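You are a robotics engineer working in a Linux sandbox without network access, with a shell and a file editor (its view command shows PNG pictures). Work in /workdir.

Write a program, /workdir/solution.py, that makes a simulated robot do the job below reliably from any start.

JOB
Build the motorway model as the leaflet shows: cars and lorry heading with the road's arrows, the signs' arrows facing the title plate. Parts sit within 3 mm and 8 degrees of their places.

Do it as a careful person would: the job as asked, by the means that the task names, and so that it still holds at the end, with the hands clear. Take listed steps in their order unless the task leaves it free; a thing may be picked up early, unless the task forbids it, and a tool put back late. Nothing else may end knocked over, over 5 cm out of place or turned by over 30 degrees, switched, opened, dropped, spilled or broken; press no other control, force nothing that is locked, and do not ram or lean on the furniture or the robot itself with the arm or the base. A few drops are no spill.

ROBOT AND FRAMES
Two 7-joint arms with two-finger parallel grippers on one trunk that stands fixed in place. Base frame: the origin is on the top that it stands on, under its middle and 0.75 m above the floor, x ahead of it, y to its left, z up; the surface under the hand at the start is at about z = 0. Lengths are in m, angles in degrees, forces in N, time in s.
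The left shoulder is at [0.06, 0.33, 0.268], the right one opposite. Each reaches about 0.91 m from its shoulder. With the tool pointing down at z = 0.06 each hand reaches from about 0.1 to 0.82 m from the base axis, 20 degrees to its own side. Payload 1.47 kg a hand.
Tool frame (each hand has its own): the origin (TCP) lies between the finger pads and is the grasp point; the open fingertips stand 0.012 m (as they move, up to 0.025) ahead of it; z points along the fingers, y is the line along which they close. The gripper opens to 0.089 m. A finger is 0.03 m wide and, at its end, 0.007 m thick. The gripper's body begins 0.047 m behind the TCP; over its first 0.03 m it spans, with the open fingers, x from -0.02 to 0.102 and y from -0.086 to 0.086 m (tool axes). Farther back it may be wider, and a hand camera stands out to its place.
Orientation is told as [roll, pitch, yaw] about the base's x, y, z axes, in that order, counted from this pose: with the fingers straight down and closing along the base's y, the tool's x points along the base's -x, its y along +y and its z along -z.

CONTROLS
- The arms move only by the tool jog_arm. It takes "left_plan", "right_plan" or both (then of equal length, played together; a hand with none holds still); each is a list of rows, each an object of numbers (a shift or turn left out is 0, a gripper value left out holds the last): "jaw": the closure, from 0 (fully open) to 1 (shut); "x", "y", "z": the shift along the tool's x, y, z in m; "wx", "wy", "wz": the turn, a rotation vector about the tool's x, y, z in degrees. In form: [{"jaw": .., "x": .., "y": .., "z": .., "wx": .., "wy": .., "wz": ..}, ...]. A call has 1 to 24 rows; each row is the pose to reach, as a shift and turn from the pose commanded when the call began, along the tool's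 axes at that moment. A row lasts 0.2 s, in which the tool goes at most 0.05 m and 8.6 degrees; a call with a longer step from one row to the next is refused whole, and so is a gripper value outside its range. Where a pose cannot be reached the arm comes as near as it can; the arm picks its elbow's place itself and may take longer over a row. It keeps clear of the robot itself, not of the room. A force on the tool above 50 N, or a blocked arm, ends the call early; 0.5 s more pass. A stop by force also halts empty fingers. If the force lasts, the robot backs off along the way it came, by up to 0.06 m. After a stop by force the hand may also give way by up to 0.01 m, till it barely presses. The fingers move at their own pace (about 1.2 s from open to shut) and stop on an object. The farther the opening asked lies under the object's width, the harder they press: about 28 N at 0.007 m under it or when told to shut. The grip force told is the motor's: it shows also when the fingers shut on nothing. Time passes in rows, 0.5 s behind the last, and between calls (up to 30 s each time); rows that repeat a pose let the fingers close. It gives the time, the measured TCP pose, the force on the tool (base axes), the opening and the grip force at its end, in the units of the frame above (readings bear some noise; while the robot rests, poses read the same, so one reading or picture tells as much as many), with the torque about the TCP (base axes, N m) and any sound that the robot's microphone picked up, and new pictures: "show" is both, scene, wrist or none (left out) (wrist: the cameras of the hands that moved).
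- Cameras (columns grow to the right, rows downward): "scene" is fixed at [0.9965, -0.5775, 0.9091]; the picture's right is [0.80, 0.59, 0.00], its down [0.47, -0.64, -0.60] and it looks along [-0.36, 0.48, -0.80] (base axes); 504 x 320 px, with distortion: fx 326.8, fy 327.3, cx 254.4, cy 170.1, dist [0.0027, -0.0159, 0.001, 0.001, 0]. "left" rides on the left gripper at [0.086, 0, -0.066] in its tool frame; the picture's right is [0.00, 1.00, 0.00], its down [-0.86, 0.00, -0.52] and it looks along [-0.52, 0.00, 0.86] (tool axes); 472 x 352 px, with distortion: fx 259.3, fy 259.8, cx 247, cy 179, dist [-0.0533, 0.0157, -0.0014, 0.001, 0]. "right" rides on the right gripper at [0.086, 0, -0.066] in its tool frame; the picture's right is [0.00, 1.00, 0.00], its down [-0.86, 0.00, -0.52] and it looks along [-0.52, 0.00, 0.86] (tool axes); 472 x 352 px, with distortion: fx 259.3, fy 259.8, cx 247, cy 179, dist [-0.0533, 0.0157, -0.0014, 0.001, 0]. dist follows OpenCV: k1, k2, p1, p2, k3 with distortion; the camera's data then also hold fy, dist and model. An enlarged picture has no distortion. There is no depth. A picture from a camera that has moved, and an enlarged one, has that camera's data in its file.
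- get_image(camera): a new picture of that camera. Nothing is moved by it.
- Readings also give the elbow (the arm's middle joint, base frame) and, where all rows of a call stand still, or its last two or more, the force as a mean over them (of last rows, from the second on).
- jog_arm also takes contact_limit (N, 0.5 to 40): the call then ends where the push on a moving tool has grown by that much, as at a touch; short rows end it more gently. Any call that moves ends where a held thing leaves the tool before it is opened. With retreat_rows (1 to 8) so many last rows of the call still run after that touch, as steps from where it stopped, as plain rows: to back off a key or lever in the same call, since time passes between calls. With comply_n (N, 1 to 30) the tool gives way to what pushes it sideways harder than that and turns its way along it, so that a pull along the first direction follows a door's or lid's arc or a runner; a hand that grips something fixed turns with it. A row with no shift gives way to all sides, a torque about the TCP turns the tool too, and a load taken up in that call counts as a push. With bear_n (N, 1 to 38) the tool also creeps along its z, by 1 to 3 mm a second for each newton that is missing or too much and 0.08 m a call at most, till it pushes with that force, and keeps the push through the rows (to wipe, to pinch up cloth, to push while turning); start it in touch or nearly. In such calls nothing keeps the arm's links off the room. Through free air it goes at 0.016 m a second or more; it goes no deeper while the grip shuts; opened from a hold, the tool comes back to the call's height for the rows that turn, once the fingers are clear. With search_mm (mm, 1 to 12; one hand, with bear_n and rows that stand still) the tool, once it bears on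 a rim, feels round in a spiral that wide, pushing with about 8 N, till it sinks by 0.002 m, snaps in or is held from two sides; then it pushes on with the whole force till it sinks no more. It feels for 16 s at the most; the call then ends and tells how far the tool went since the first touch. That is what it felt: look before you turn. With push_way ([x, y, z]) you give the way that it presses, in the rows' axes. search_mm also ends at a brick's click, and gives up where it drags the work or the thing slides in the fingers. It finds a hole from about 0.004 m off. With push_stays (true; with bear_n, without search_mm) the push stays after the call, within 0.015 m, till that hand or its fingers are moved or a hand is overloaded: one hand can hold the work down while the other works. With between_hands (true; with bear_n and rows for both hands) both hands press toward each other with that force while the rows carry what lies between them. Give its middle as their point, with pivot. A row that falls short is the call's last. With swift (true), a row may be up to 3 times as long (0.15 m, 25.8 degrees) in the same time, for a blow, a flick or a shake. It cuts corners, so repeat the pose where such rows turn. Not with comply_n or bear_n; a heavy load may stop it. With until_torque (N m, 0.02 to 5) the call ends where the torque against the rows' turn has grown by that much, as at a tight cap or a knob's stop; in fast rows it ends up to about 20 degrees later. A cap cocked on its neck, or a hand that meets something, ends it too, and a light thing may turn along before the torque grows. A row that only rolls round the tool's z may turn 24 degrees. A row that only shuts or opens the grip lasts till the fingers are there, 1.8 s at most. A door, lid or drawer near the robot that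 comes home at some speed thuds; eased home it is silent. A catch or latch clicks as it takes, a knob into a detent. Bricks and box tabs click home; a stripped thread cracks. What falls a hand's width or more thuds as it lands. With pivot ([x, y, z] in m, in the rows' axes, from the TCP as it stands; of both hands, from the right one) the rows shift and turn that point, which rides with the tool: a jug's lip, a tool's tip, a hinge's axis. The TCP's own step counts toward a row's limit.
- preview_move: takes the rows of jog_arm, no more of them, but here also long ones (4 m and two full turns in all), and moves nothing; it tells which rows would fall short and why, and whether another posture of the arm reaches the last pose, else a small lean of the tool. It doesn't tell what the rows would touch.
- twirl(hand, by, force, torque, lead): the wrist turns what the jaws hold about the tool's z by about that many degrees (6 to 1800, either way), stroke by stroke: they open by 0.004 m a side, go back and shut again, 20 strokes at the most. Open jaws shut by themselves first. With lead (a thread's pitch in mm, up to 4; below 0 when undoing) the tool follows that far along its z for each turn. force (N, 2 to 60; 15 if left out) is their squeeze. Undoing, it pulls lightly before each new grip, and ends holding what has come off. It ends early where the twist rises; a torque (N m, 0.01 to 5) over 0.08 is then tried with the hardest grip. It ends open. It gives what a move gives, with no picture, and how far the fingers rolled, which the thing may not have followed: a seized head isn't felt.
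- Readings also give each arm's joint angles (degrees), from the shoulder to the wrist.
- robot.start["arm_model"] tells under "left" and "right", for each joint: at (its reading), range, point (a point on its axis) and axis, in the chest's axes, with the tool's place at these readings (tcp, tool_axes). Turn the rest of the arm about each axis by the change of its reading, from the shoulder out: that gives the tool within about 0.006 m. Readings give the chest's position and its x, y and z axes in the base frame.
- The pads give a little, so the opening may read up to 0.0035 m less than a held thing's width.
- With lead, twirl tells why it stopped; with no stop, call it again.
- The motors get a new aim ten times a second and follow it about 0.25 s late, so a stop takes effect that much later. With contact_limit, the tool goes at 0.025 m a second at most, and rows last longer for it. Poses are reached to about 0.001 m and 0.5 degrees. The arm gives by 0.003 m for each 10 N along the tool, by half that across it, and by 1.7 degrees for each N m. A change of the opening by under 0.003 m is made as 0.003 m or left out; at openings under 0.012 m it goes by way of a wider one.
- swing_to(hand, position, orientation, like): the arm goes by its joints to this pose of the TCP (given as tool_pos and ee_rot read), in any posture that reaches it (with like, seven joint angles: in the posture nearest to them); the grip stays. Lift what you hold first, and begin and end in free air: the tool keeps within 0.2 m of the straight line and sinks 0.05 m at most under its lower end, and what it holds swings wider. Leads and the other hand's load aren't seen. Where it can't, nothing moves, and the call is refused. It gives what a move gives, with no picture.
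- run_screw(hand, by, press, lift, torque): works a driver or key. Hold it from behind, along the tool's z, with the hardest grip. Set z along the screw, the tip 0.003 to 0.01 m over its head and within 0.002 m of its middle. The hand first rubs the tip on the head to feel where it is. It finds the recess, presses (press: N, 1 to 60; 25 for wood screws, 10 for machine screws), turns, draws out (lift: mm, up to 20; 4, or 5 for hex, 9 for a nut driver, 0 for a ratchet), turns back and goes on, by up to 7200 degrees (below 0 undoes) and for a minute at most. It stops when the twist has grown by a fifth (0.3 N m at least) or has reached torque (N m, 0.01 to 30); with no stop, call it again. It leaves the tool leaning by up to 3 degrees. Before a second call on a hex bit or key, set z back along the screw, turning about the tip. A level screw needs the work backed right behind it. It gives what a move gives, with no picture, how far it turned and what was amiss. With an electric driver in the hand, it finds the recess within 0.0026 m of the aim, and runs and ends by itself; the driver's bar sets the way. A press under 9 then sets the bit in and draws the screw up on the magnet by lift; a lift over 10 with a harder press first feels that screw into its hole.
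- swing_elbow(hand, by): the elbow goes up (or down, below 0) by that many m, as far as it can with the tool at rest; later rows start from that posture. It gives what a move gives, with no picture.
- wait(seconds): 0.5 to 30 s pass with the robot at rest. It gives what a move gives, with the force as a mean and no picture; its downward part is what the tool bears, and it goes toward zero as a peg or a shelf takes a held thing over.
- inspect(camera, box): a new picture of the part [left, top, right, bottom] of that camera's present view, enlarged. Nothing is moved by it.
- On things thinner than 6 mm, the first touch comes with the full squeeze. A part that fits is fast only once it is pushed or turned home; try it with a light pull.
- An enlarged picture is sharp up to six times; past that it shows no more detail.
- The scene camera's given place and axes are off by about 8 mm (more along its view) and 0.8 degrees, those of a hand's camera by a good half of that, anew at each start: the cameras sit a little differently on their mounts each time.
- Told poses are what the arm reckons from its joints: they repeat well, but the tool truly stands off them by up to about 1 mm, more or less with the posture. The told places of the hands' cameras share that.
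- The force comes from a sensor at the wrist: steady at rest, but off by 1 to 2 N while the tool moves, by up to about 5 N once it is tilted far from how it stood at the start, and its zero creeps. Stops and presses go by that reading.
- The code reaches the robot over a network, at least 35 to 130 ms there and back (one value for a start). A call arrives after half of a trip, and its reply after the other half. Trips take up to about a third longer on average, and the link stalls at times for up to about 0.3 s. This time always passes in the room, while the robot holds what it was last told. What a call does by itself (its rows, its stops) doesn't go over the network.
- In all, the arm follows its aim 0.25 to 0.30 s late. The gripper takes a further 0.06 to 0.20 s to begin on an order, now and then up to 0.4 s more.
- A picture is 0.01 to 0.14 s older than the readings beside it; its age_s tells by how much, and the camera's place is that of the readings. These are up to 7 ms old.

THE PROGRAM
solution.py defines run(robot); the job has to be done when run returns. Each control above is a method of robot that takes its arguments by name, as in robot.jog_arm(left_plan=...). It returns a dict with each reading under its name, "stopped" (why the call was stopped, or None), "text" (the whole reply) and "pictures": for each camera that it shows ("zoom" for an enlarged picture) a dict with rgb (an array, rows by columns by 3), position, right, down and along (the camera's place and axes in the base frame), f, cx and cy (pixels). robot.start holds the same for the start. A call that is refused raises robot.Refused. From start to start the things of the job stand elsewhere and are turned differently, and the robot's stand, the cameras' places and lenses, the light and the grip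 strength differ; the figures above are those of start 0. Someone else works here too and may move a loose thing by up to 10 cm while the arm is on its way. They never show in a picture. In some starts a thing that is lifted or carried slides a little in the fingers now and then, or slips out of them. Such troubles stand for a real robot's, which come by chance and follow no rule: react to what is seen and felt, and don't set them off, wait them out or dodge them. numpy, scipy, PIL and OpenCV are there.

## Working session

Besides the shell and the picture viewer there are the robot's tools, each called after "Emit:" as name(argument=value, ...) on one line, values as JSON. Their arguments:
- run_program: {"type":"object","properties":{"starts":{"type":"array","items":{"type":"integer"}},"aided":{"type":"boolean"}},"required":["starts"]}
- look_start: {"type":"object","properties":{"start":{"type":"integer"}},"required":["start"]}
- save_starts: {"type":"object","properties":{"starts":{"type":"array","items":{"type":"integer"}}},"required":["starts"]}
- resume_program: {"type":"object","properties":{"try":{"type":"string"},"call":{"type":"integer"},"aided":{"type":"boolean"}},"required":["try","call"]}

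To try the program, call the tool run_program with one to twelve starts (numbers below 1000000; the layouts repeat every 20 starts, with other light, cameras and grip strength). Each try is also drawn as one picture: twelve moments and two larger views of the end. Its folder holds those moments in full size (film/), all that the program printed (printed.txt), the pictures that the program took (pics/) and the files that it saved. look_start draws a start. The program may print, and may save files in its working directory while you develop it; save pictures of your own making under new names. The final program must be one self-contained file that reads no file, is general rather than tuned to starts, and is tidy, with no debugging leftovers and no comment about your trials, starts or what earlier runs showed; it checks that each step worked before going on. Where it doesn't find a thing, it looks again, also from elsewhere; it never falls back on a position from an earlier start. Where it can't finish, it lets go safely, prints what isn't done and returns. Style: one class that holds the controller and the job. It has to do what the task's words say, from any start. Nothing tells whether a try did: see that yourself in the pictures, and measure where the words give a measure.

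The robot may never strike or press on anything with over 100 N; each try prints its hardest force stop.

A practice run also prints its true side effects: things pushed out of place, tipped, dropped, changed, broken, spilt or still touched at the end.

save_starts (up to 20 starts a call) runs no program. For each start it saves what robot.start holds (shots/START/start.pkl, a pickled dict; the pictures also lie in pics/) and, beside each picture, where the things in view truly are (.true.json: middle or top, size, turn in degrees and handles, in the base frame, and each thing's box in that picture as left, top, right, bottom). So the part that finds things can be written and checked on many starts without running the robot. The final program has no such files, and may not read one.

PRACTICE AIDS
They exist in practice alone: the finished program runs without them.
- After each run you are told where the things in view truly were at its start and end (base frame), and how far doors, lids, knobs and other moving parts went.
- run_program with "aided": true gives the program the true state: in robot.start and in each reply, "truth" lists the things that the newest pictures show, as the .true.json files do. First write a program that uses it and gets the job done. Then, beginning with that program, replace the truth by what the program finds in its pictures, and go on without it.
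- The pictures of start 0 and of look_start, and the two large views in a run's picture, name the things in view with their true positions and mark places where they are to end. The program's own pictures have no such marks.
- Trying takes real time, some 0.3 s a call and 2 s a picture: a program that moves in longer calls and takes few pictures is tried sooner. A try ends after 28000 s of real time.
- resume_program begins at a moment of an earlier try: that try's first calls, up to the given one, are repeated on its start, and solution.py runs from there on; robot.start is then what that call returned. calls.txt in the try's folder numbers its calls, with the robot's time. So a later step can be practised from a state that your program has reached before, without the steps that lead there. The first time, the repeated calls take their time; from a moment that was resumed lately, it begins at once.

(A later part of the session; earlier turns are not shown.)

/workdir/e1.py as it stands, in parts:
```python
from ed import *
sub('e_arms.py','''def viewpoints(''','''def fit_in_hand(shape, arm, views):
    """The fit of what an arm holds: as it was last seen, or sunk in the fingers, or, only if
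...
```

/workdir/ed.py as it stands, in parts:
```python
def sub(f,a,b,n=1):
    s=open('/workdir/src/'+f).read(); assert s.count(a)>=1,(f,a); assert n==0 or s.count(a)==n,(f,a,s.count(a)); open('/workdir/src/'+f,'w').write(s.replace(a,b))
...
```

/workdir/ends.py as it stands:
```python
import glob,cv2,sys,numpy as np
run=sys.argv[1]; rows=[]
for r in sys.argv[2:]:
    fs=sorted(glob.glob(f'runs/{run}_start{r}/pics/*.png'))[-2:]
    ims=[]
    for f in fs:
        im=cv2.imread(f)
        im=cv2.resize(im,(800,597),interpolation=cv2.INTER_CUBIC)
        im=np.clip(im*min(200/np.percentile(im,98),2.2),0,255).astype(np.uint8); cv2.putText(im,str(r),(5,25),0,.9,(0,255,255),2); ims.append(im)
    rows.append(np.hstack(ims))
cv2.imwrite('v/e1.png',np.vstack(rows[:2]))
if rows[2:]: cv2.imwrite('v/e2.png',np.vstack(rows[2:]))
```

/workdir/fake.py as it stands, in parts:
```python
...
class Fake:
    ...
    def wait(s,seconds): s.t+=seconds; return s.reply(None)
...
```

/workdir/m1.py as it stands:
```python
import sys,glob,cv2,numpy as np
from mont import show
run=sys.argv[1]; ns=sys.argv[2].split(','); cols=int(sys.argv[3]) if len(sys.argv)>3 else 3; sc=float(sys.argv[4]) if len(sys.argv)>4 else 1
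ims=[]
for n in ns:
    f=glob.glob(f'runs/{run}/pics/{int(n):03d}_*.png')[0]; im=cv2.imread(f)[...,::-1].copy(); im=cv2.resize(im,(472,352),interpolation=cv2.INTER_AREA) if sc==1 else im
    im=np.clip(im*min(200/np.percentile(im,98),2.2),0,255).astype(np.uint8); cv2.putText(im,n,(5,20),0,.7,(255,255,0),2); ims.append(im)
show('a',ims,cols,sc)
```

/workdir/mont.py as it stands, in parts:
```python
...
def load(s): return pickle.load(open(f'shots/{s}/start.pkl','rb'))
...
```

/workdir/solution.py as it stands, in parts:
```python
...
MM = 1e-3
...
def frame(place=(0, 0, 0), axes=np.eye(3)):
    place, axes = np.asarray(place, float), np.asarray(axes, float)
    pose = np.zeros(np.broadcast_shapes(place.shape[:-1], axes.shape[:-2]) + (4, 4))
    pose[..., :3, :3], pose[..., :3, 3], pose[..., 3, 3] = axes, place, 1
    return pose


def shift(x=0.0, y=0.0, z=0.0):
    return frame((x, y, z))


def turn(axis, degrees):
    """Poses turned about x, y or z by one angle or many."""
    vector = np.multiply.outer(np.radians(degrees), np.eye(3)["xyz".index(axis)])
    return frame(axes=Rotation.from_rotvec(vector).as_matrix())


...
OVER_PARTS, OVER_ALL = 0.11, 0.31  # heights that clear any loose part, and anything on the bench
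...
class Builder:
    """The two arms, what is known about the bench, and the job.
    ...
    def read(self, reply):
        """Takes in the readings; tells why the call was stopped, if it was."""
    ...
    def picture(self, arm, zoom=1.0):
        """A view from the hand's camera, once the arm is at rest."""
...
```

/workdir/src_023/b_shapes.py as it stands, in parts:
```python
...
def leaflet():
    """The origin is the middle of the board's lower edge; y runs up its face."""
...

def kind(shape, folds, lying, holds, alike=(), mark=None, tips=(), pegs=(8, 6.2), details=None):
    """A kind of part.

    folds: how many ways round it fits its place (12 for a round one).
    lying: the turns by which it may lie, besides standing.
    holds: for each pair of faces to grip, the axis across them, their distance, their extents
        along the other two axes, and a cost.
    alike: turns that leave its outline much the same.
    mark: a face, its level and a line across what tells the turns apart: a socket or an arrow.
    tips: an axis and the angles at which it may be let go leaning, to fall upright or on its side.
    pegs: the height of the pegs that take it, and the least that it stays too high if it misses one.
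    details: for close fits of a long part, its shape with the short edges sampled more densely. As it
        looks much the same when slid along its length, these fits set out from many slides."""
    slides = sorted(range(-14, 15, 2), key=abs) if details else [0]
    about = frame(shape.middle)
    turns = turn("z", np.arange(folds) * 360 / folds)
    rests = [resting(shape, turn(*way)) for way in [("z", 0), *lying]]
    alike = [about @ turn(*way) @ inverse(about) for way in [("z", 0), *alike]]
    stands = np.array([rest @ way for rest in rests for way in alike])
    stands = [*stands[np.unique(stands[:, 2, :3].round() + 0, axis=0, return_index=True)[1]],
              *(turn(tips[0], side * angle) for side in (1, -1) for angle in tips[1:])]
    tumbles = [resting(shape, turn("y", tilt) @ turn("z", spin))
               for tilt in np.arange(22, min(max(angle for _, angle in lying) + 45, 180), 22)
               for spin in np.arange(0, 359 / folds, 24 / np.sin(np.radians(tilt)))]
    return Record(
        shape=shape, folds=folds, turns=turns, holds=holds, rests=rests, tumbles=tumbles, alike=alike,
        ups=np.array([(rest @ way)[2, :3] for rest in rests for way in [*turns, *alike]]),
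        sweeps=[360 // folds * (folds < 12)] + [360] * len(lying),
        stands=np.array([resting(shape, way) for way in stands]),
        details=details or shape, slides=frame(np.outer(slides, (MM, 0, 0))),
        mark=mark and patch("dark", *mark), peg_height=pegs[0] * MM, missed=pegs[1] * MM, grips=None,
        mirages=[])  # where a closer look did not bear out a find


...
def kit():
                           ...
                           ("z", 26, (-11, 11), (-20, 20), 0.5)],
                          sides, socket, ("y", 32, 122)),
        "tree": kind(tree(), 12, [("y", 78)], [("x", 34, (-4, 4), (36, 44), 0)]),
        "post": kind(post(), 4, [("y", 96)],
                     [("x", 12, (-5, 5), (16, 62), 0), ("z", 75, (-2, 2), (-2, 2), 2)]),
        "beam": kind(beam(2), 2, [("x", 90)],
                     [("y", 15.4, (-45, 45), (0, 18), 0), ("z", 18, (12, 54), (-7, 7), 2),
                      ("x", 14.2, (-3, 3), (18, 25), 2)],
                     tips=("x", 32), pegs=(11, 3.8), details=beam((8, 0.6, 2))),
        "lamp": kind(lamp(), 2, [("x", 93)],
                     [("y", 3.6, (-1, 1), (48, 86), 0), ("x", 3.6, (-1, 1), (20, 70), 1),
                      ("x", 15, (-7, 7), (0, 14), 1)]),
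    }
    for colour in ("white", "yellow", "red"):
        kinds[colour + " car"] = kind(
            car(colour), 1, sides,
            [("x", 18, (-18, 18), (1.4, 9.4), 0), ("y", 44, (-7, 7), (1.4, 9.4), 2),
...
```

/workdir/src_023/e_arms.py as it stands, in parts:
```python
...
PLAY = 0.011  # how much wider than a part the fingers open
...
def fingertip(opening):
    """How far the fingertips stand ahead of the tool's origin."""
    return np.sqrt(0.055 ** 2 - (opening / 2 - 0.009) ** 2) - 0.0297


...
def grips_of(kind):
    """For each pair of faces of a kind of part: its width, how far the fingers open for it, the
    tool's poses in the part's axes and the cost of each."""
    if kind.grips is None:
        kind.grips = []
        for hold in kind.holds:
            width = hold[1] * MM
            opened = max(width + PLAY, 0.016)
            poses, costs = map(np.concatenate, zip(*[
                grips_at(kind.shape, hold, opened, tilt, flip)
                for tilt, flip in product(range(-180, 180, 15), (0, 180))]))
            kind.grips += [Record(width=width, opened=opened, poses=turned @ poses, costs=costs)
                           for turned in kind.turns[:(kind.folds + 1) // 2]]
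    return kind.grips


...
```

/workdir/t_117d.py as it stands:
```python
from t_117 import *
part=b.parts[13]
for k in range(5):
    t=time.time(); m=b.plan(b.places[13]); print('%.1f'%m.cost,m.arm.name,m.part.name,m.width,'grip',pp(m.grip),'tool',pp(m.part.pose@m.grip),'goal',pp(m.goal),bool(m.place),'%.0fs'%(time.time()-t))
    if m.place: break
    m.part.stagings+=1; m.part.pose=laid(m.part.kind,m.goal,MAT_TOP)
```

```bash
cd /workdir; python3 - <<'E'
from ed import sub
sub('b_shapes.py','''pegs=(8, 6.2), details=None):''','''pegs=(8, 6.2), details=None, pinch=None):''',1)
sub('b_shapes.py','''these fits set out from many slides."""''','''these fits set out from many slides.
    pinch: for a part that only the corners of the fingers can stand up: the width that they grip
        across x, where they are then, and their tilt."""''',1)
sub('b_shapes.py','''slides=frame(np.outer(slides, (MM, 0, 0))),''','''slides=frame(np.outer(slides, (MM, 0, 0))), pinch=pinch,''',1)
sub('b_shapes.py','''details=beam((8, 0.6, 2))),''','''details=beam((8, 0.6, 2)),
                     pinch=(14.2, (0, -2.5, 19), 82.5)),''',1)
sub('e_arms.py','''    return kind.grips
''','''        if kind.pinch:
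            width, corner = kind.pinch[0] * MM, frame(np.multiply(kind.pinch[1], MM))
            pose = corner @ turn("z", 90) @ turn("y", 180 + kind.pinch[2]) @ shift(0.015, 0, -fingertip(width))
            kind.grips.append(Record(width=width, opened=width + PLAY, poses=kind.turns @ pose,
                                     costs=np.full(kind.folds, 3.0)))
    return kind.grips
''',1)
sub('e_arms.py','''            width, corner = kind.pinch[0] * MM, frame(np.multiply(kind.pinch[1], MM))
            pose = corner @ turn("z", 90) @ turn("y", 180 + kind.pinch[2]) @ shift(0.015, 0, -fingertip(width))
''','''            width, corner, tilt = kind.pinch[0] * MM, np.multiply(kind.pinch[1], MM), kind.pinch[2]
            pose = frame(corner) @ turn("z", 90) @ turn("y", 180 + tilt) @ shift(0.015, 0, -fingertip(width))
''',1)
E
awk 'length>108' src/*.py
cat >> t_117d.py <<'E'
st=pickle.load(open('shots/117/start.pkl','rb'))
import base64,zlib
for c,p in st['pictures'].items(): p['rgb']=np.zeros_like(p['rgb'])
st.pop('truth',None)
P=pickle.load(open('p117.pkl','rb')); P[2]=pickle.load(open('s117.pkl','rb'))
D=dict(start=st,base=b.base.pose,mat=b.mat.pose,leaf=b.leaflet.pose,cov=b.covariance,lens=[a.lens for a in b.arms],cast=[a.cast for a in b.arms],parts=P)
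open('tail117.py','w').write('''

def run(robot):
    import pickle,base64,zlib
    D=pickle.loads(zlib.decompress(base64.b64decode(%r)))
    class Proxy:
        start=D["start"]
        def __getattr__(s,n): return getattr(robot,n)
    b=Builder(Proxy()); b.read(robot.wait(seconds=0.5))
    b.base.pose,b.mat.pose,b.leaflet.pose,b.covariance,b.lowest=D["base"],D["mat"],D["leaf"],D["cov"],OVER_PARTS
    for a,l,c in zip(b.arms,D["lens"],D["cast"]): a.lens,a.cast,a.sightings,a.aim,a.parked=l,c,4,a.pose,a.name=="left"
    for part,place in list(zip(b.parts,b.places))[:13]: part.pose,part.place,place.part,part.sure=b.base.pose@place.pose,place,part,True
    for part,p in zip(b.parts[13:],D["parts"]): part.pose=p
    beam=b.parts[13]; beam.pose=None; beam.last=shift(.42,-.68,.12); beam.fallen=True; beam.searches=0
    b.picture(b.arms[1]); b.get_bearings=lambda:None
    plan=b.plan
    def logged(place):
        if place.tries>5 or place.name=="orange sign": raise RuntimeError("enough")
        m=plan(place)
        if m.arm: print("plan",m.part.name,m.arm.name,round(m.cost,1),m.width,m.part.pose[:3].round(3).tolist() if m.part.pose is not None else None,"->",m.goal[:3].round(3).tolist(),bool(m.place))
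        return m
    b.plan=logged
    b.run()
'''%base64.b64encode(zlib.compress(pickle.dumps(D))))
E
timeout 280 python3 t_117d.py | tail -4; ls -la tail117.py; cat src/*.py tail117.py > solution.py
```

```text
            pose = frame(corner) @ turn("z", 90) @ turn("y", 180 + tilt) @ shift(0.015, 0, -fingertip(width))
lamp [ 596.774 -689.986    6.219] rot [  0.054   0.02  -11.317]
lamp [ 597.035 -614.811    6.078] rot [ -0.119   0.021 150.803]
13.5 right beam 0.014199999999999999 grip [ 0.    20.593 37.17 ] rot [-180.   -82.5  -90. ] tool [ 426.775 -691.25    34.797] rot [179.921   7.088 170.015] goal [427.989  -3.156  10.266] rot [  32.    0. -120.] False 1s
0.8 right beam 0.0154 grip [-0.     0.    28.785] rot [180.   0. 180.] tool [422.023   0.289  34.785] rot [180.   0.  60.] goal [ 401.645 -299.445   86.05 ] rot [ -0.041  -0.002 -90.041] True 0s
-rw-r--r-- 1 agent agent 11734 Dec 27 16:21 tail117.py
```

Emit:
resume_program(try="022_start117", call=438)

```text
start 117: the program ran to its end; ended at 945 s after 110 calls; force stops 0; side effects: none; picture: runs/024_start117/film.png
truly, at the start (base frame, m): model base middle [0.502, -0.3, 0.018], turned 90.0 degrees; model hedge middle [0.428, 0.034, 0.014], turned -66.0 degrees; model hedge middle [0.266, -0.03, 0.008], turned 123.0 degrees; model hedge middle [0.446, -0.129, 0.014], turned 10.0 degrees; white model car middle [0.522, 0.059, 0.014], turned 18.0 degrees; yellow model car middle [0.69, -0.172, 0.013], turned 123.0 degrees; red model car middle [0.537, -0.14, 0.014], turned 91.0 degrees; model lorry middle [0.377, 0.156, 0.021], turned 82.0 degrees; model container middle [0.689, -0.048, 0.018], turned 148.0 degrees; model tree middle [0.659, 0.09, 0.034], turned 7.0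 degrees; model tree middle [0.494, -0.047, 0.034], turned 176.0 degrees; model tree middle [0.604, 0.081, 0.034], turned 91.0 degrees; gantry post middle [0.567, -0.783, 0.038], turned 9.0 degrees; model street lamp middle [0.597, -0.615, 0.051], turned 151.0 degrees; gantry post middle [0.597, -0.55, 0.044], turned 98.0 degrees; model street lamp middle [0.597, -0.69, 0.051], turned 169.0 degrees
truly, at the end (base frame, m): model base middle [0.502, -0.3, 0.018], turned 90.0 degrees; model hedge middle [0.503, -0.3, 0.03], turned -90.0 degrees; model hedge middle [0.599, -0.3, 0.03], turned 90.0 degrees; model hedge middle [0.406, -0.3, 0.03], turned 90.0 degrees; white model car middle [0.467, -0.368, 0.03], turned -90.0 degrees; yellow model car middle [0.553, -0.368, 0.03], turned -90.0 degrees; red model car middle [0.548, -0.266, 0.03], turned 90.0 degrees; model lorry middle [0.472, -0.232, 0.04], turned 89.0 degrees; model container middle [0.487, -0.232, 0.048], turned 90.0 degrees; model tree middle [0.572, -0.19, 0.05], turned -10.0 degrees; model tree middle [0.51, -0.41, 0.05], turned 152.0 degrees; model tree middle [0.6, -0.41, 0.05], turned 1.0 degrees; gantry post middle [0.403, -0.41, 0.06], turned -90.0 degrees; model street lamp middle [0.597, -0.615, 0.051], turned 151.0 degrees; gantry post middle [0.403, -0.19, 0.06], turned 90.0 degrees; model street lamp middle [0.597, -0.69, 0.051], turned 169.0 degrees
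plan beam right 13.1 0.014199999999999999 [[-0.172, 0.012, -0.985, 0.463], [-0.985, -0.009, 0.172, -0.697], [-0.006, 1.0, 0.014, 0.014]] -> [[-0.5, 0.734, -0.459, 0.428], [-0.866, -0.424, 0.265, -0.003], [0.0, 0.53, 0.848, 0.01]] False
Setback: the beam has slipped out of the fingers
plan beam left 1.2 0.0154 [[0.519, -0.855, -0.01, 0.428], [0.855, 0.519, -0.006, -0.002], [0.011, -0.005, 1.0, 0.007]] -> [[0.001, -1.0, 0.001, 0.402], [1.0, 0.001, 0.0, -0.299], [-0.0, 0.001, 1.0, 0.086]] True
plan blue sign right 0.6 0.003 [[0.55, 0.835, -0.007, 0.533], [-0.835, 0.55, -0.004, -0.574], [0.0, 0.008, 1.0, 0.006]] -> [[-0.0, -1.0, 0.0, 0.402], [1.0, -0.0, 0.0, -0.365], [0.0, 0.0, 1.0, 0.104]] True
plan green sign right 1.0 0.003 [[0.25, 0.968, -0.002, 0.482], [-0.968, 0.25, -0.001, -0.688], [-0.001, 0.002, 1.0, 0.006]] -> [[0.001, -1.0, 0.0, 0.402], [1.0, 0.001, 0.0, -0.3], [0.0, 0.0, 1.0, 0.104]] True
Giving up: enough
Not in place: orange sign, lamp, lamp
```

```bash
cd /workdir; python3 - <<'E'
from ed import sub
sub('e_arms.py','''            pose = frame(corner) @ turn("z", 90) @ turn("y", 180 + tilt) @ shift(0.015, 0, -fingertip(width))
''','''            axes = turn("z", 90) @ turn("y", 180 + tilt)
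            pose = frame(corner) @ axes @ shift(0.015, 0, -fingertip(width))
''',1)
E
awk 'length>108' src/*.py; ./mk.sh; ls runs/024_start117/pics/*.png | xargs -n1 basename | tr '\n' ' '; tail -n +439 runs/024_start117/calls.txt | cut -c1-40 | tr '\n' ';' | cut -c1-1800;  python3 m1.py 024_start117 $(ls runs/024_start117/pics/*.png | sed -n '7,10p;12,12p;15,21p' | xargs -n1 basename | cut -c1-3 | tr '\n' ',' | sed 's/,$//') 4 1
```

```text
2213 solution.py
485_right.png 488_right.png 492_zoom.png 495_zoom.png 499_zoom.png 502_zoom.png 507_zoom.png 513_right.png 519_zoom.png 523_zoom.png 528_zoom.png 535_left.png 541_left.png 544_left.png 551_zoom.png 556_zoom.png 561_zoom.png 568_right.png 574_zoom.png 578_zoom.png 582_zoom.png 589_right.png 595_zoom.png 598_zoom.png 439 733.6 s wait;440 734.6 s wait;441 734.7 s get_image;442 736.7 s jog_arm;443 738.4 s swing_to;444 739.4 s wait;445 739.5 s inspect;446 740.9 s swing_to;447 742.0 s wait;448 742.0 s inspect;449 773.4 s swing_to;450 774.5 s wait;451 774.5 s inspect;452 775.6 s swing_to;453 776.7 s wait;454 776.7 s inspect;455 781.1 s jog_arm;456 782.8 s swing_to;457 785.0 s jog_arm;458 786.0 s wait;459 786.1 s inspect;460 789.9 s jog_arm;461 791.3 s jog_arm;462 794.6 s jog_arm;463 801.2 s swing_to;464 802.2 s wait;465 802.2 s get_image;466 805.8 s jog_arm;467 808.5 s swing_to;468 810.8 s swing_to;469 812.4 s swing_to;470 813.4 s wait;471 813.5 s inspect;472 815.4 s swing_to;473 816.4 s wait;474 816.5 s inspect;475 828.6 s jog_arm;476 829.9 s swing_to;477 831.0 s jog_arm;478 832.1 s wait;479 832.1 s inspect;480 836.0 s jog_arm;481 837.4 s jog_arm;482 839.7 s jog_arm;483 841.6 s swing_to;484 842.8 s jog_arm;485 843.9 s wait;486 843.9 s get_image;487 845.6 s jog_arm;488 848.3 s jog_arm;489 850.9 s jog_arm;490 851.7 s jog_arm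;491 852.7 s wait;492 852.8 s get_image;493 855.0 s jog_arm;494 856.0 s wait;495 856.1 s get_image;496 858.1 s jog_arm;497 862.6 s jog_arm;498 863.8 s jog_arm;499 865.0 s jog_arm;500 866.0 s wait;501 866.0 s inspect;502 869.3 s swing_to;503 871.9 s swing_to;504 875.5 s swing_to;505 876.6 s wait;506 876.6 s inspect;507 878.8 s jog_arm;508 881.2 s swing_to;509 882.2 s jog_arm;510 883.2 s wait;511 883.3 s inspect;512 887.1 s jog_arm;513 888.9 s jog_arm;514 891.1 s jog_arm;515 894.4 s swing_to;516 895.5 s jog_arm;517 896.6 s wait;518 896.6 s get_image;519 897.6 s jog_arm;520 901.7 s jog_arm;521 902.9 s jog_arm;522 903.9 s jog_arm;523 904.9 s wait;524 904.9 s inspect;525 910.6 s swing_to;526 911.6 s wait;527 911.7 s inspect;528 915.0 s swing_to;529 916.5 s jog_arm;530 917.5
```

View /workdir/v/a.png

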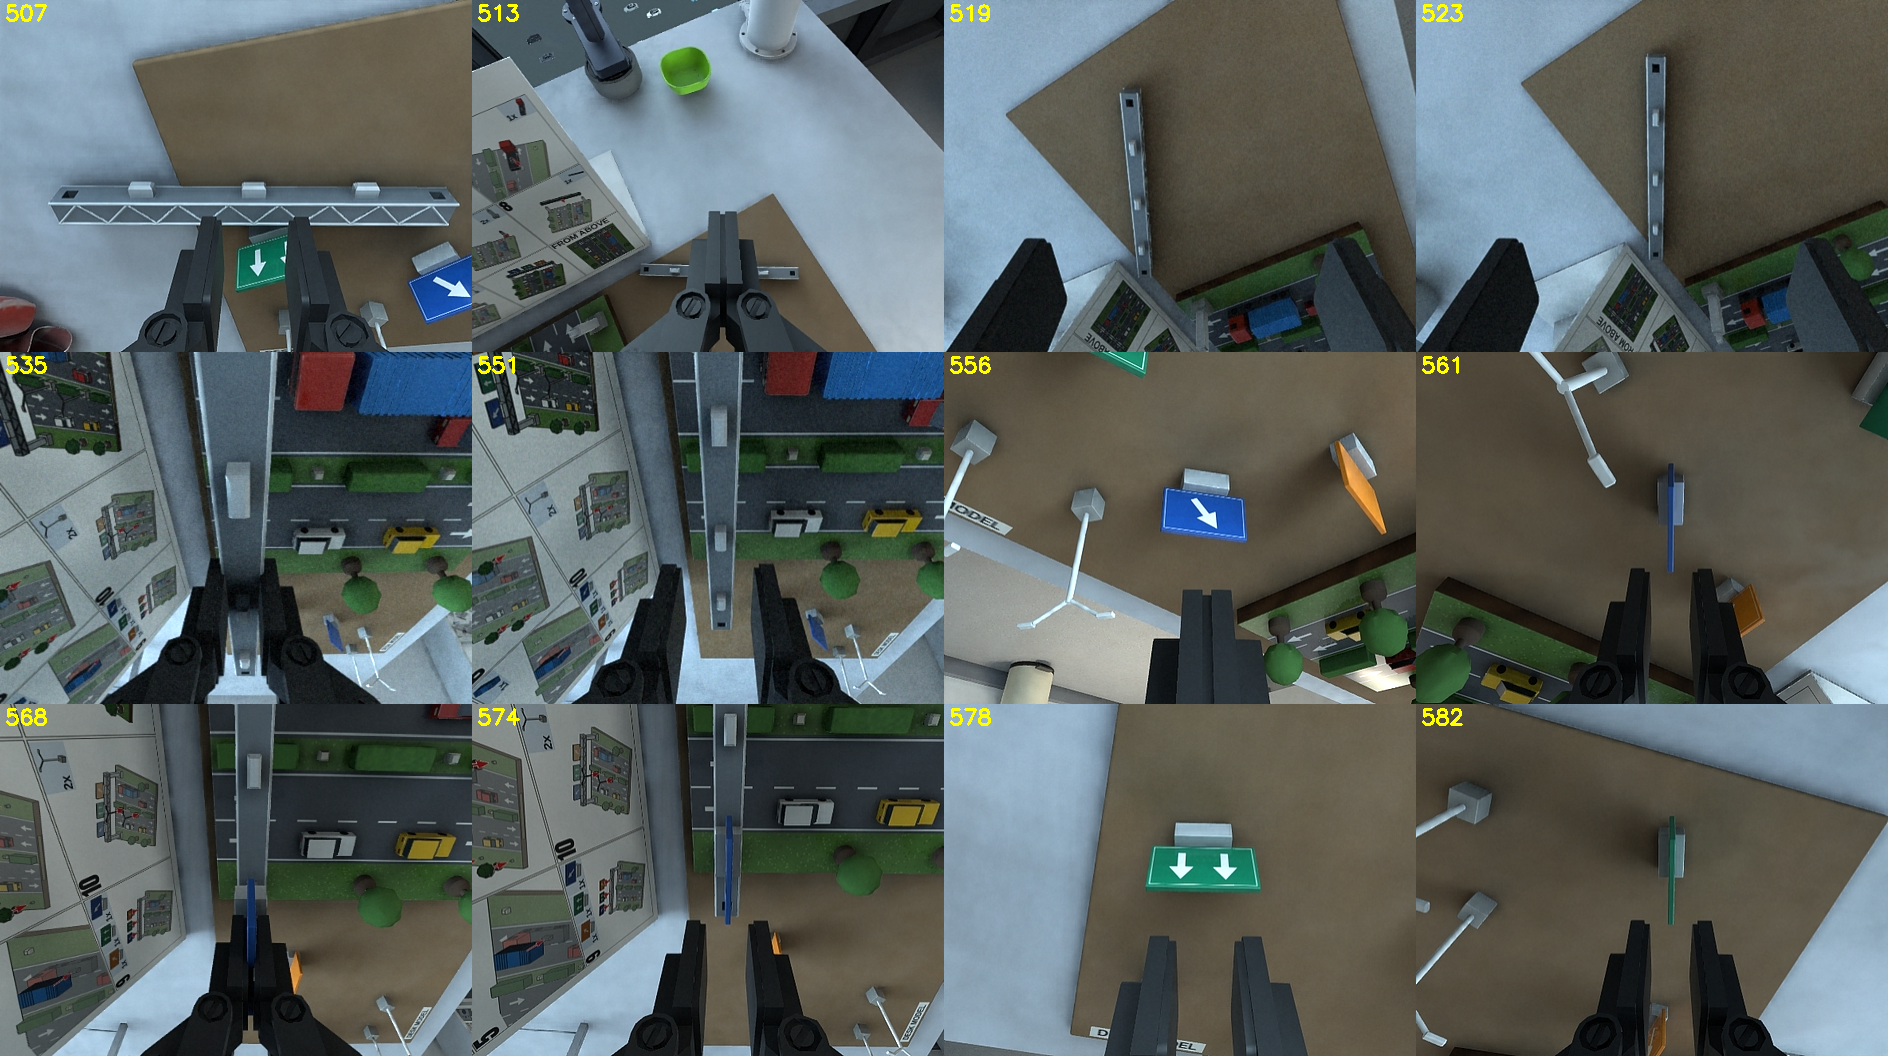

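Emit:
run_program(starts=[121,122])

```text
start 121: the program ran to its end; ended at 821 s after 475 calls; force stops 0; side effects: none; picture: runs/025_start121/film.png
truly, at the start (base frame, m): model base middle [0.503, 0.029, 0.018], turned 180.0 degrees; model hedge middle [0.439, 0.339, 0.014], turned -86.0 degrees; model hedge middle [0.44, 0.221, 0.014], turned -107.0 degrees; model hedge middle [0.377, 0.307, 0.014], turned 166.0 degrees; white model car middle [0.512, 0.248, 0.014], turned -108.0 degrees; yellow model car middle [0.598, 0.252, 0.014], turned -87.0 degrees; red model car middle [0.671, 0.242, 0.014], turned 54.0 degrees; model lorry middle [0.356, 0.425, 0.024], turned -68.0 degrees; model container middle [0.462, 0.452, 0.017], turned -28.0 degrees; model tree middle [0.541, 0.388, 0.034], turned 137.0 degrees; model tree middle [0.549, 0.586, 0.015], turned 49.0 degrees; model tree middle [0.648, 0.366, 0.034], turned -75.0 degrees; gantry post middle [0.649, -0.5, 0.038], turned -54.0 degrees; model street lamp middle [0.597, -0.315, 0.051], turned 151.0 degrees; gantry post middle [0.597, -0.25, 0.044], turned 98.0 degrees; model street lamp middle [0.597, -0.39, 0.051], turned 169.0 degrees
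truly, at the end (base frame, m): model base middle [0.503, 0.029, 0.018], turned 180.0 degrees; model hedge middle [0.503, 0.125, 0.03], turned 180.0 degrees; model hedge middle [0.503, 0.029, 0.03], turned 179.0 degrees; model hedge middle [0.503, -0.067, 0.03], turned 180.0 degrees; white model car middle [0.571, -0.006, 0.03], turned 0.0 degrees; yellow model car middle [0.571, 0.079, 0.03], turned -1.0 degrees; red model car middle [0.47, 0.074, 0.03], turned 179.0 degrees; model lorry middle [0.435, -0.001, 0.04], turned 180.0 degrees; model container middle [0.435, 0.013, 0.048], turned 0.0 degrees; model tree middle [0.614, 0.127, 0.05], turned 120.0 degrees; model tree middle [0.394, 0.099, 0.05], turned -9.0 degrees; model tree middle [0.613, 0.037, 0.05], turned -136.0 degrees; gantry post middle [0.613, -0.071, 0.06], turned 0.0 degrees; model street lamp middle [0.503, -0.019, 0.067], turned 179.0 degrees; gantry post middle [0.393, -0.07, 0.06], turned 90.0 degrees; model street lamp middle [0.504, 0.077, 0.067], turned 180.0 degrees
The model is built.

start 122: the program ran to its end; ended at 857 s after 506 calls; force stops 0; side effects: none; picture: runs/025_start122/film.png
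truly, at the start (base frame, m): model base middle [0.579, -0.025, 0.018], turned 176.0 degrees; model hedge middle [0.455, 0.179, 0.014], turned -21.0 degrees; model hedge middle [0.438, 0.359, 0.014], turned -56.0 degrees; model hedge middle [0.242, 0.307, 0.008], turned -84.0 degrees; white model car middle [0.694, 0.2, 0.012], turned -32.0 degrees; yellow model car middle [0.554, 0.448, 0.013], turned 174.0 degrees; red model car middle [0.671, 0.307, 0.014], turned -152.0 degrees; model lorry middle [0.376, 0.442, 0.024], turned 34.0 degrees; model container middle [0.621, 0.385, 0.019], turned 123.0 degrees; model tree middle [0.521, 0.197, 0.034], turned -70.0 degrees; model tree middle [0.599, 0.153, 0.034], turned -7.0 degrees; model tree middle [0.525, 0.367, 0.034], turned -149.0 degrees; gantry post middle [0.67, -0.421, 0.044], turned 141.0 degrees; model street lamp middle [0.597, -0.315, 0.051], turned 151.0 degrees; gantry post middle [0.47, -0.352, 0.044], turned -166.0 degrees; model street lamp middle [0.597, -0.39, 0.051], turned 169.0 degrees
truly, at the end (base frame, m): model base middle [0.579, -0.025, 0.018], turned 176.0 degrees; model hedge middle [0.579, -0.025, 0.03], turned -4.0 degrees; model hedge middle [0.572, -0.121, 0.03], turned 176.0 degrees; model hedge middle [0.586, 0.071, 0.03], turned -4.0 degrees; white model car middle [0.644, -0.064, 0.03], turned -4.0 degrees; yellow model car middle [0.65, 0.02, 0.03], turned -4.0 degrees; red model car middle [0.548, 0.022, 0.03], turned 176.0 degrees; model lorry middle [0.509, -0.051, 0.04], turned 176.0 degrees; model container middle [0.51, -0.037, 0.048], turned -4.0 degrees; model tree middle [0.695, 0.066, 0.05], turned -122.0 degrees; model tree middle [0.689, -0.024, 0.05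], turned 25.0 degrees; model tree middle [0.474, 0.053, 0.05], turned -151.0 degrees; gantry post middle [0.682, -0.132, 0.06], turned 176.0 degrees; model street lamp middle [0.576, -0.073, 0.067], turned 176.0 degrees; gantry post middle [0.463, -0.117, 0.06], turned -94.0 degrees; model street lamp middle [0.582, 0.023, 0.067], turned 176.0 degrees
Setback: the hedge has slipped out of the fingers
Setback: the tree does not lie as it did
The model is built.
```

```bash
cd /workdir; python3 ends.py 025 121 122; cmp solution.py runs/025_start121/solution.py && cmp solution.py <(cat src/*.py) && echo final; grep -n "pickle\|open(" solution.py; python3 - <<'E'
import numpy as np
ref=np.array([(-.096,0),(0,0),(.096,0),(-.035,-.068),(.05,-.068),(.045,.034),(-.03,.068),(-.016,.068),(.008,-.11),(.098,-.11),(.07,.11),(-.1,-.11),(-.1,.11),(-.048,0),(.048,0)])
for base,yaw,pts in (((.503,.029),180,[(.503,-.067),(.503,.029),(.503,.125),(.571,-.006),(.571,.079),(.47,.074),(.435,-.001),(.435,.013),(.613,.037),(.614,.127),(.394,.099),(.613,-.071),(.393,-.07),(.503,-.019),(.504,.077)]),
 ((.579,-.025),176,[(.572,-.121),(.579,-.025),(.586,.071),(.644,-.064),(.65,.02),(.548,.022),(.509,-.051),(.51,-.037),(.689,-.024),(.695,.066),(.474,.053),(.682,-.132),(.463,-.117),(.576,-.073),(.582,.023)])):
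    a=np.radians(yaw-90); R=np.array([[np.cos(a),-np.sin(a)],[np.sin(a),np.cos(a)]])
    print((np.linalg.norm(ref@R.T+base-pts,axis=1)*1e3).round(1))
E
```

```text
final
[0. 0. 0. 0. 0. 1. 0. 0. 0. 1. 1. 0. 1. 0. 1.]
[0.4 0.  0.4 0.8 0.3 0.3 0.8 0.8 0.8 1.1 0.5 0.5 0.7 0.4 0.4]
```

View /workdir/v/e1.png

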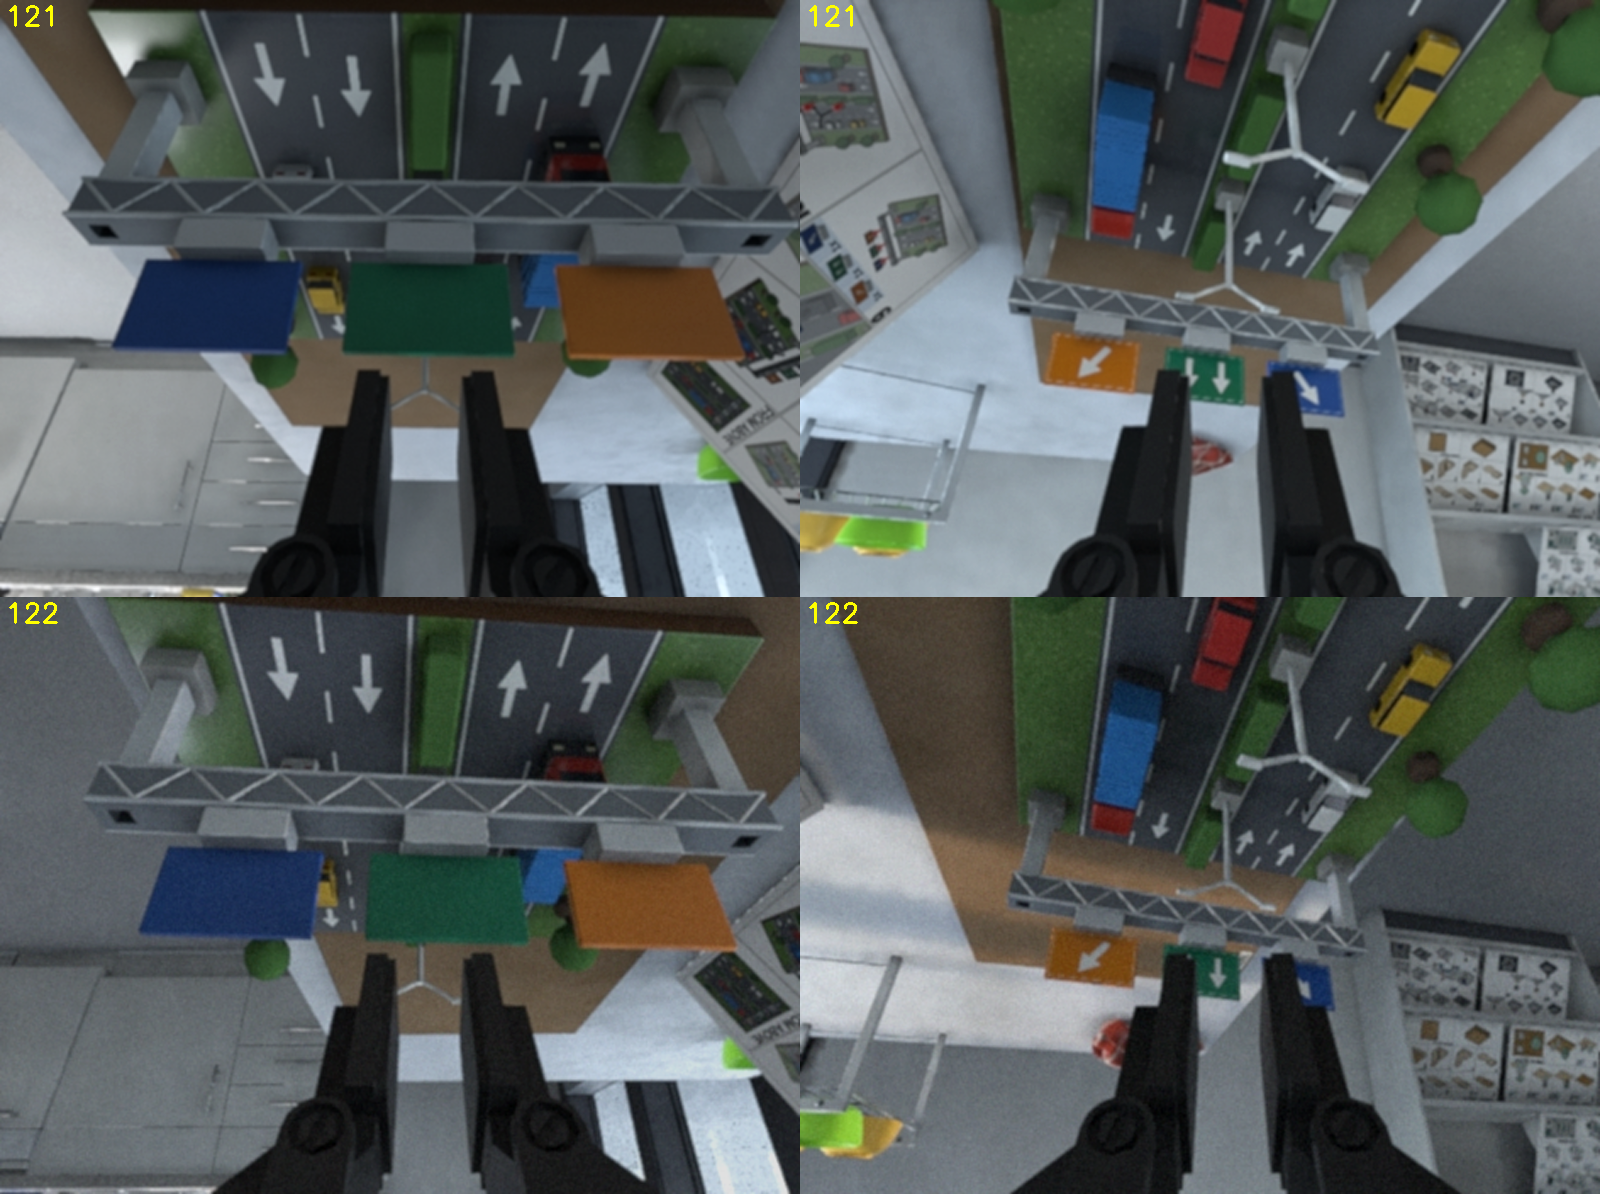

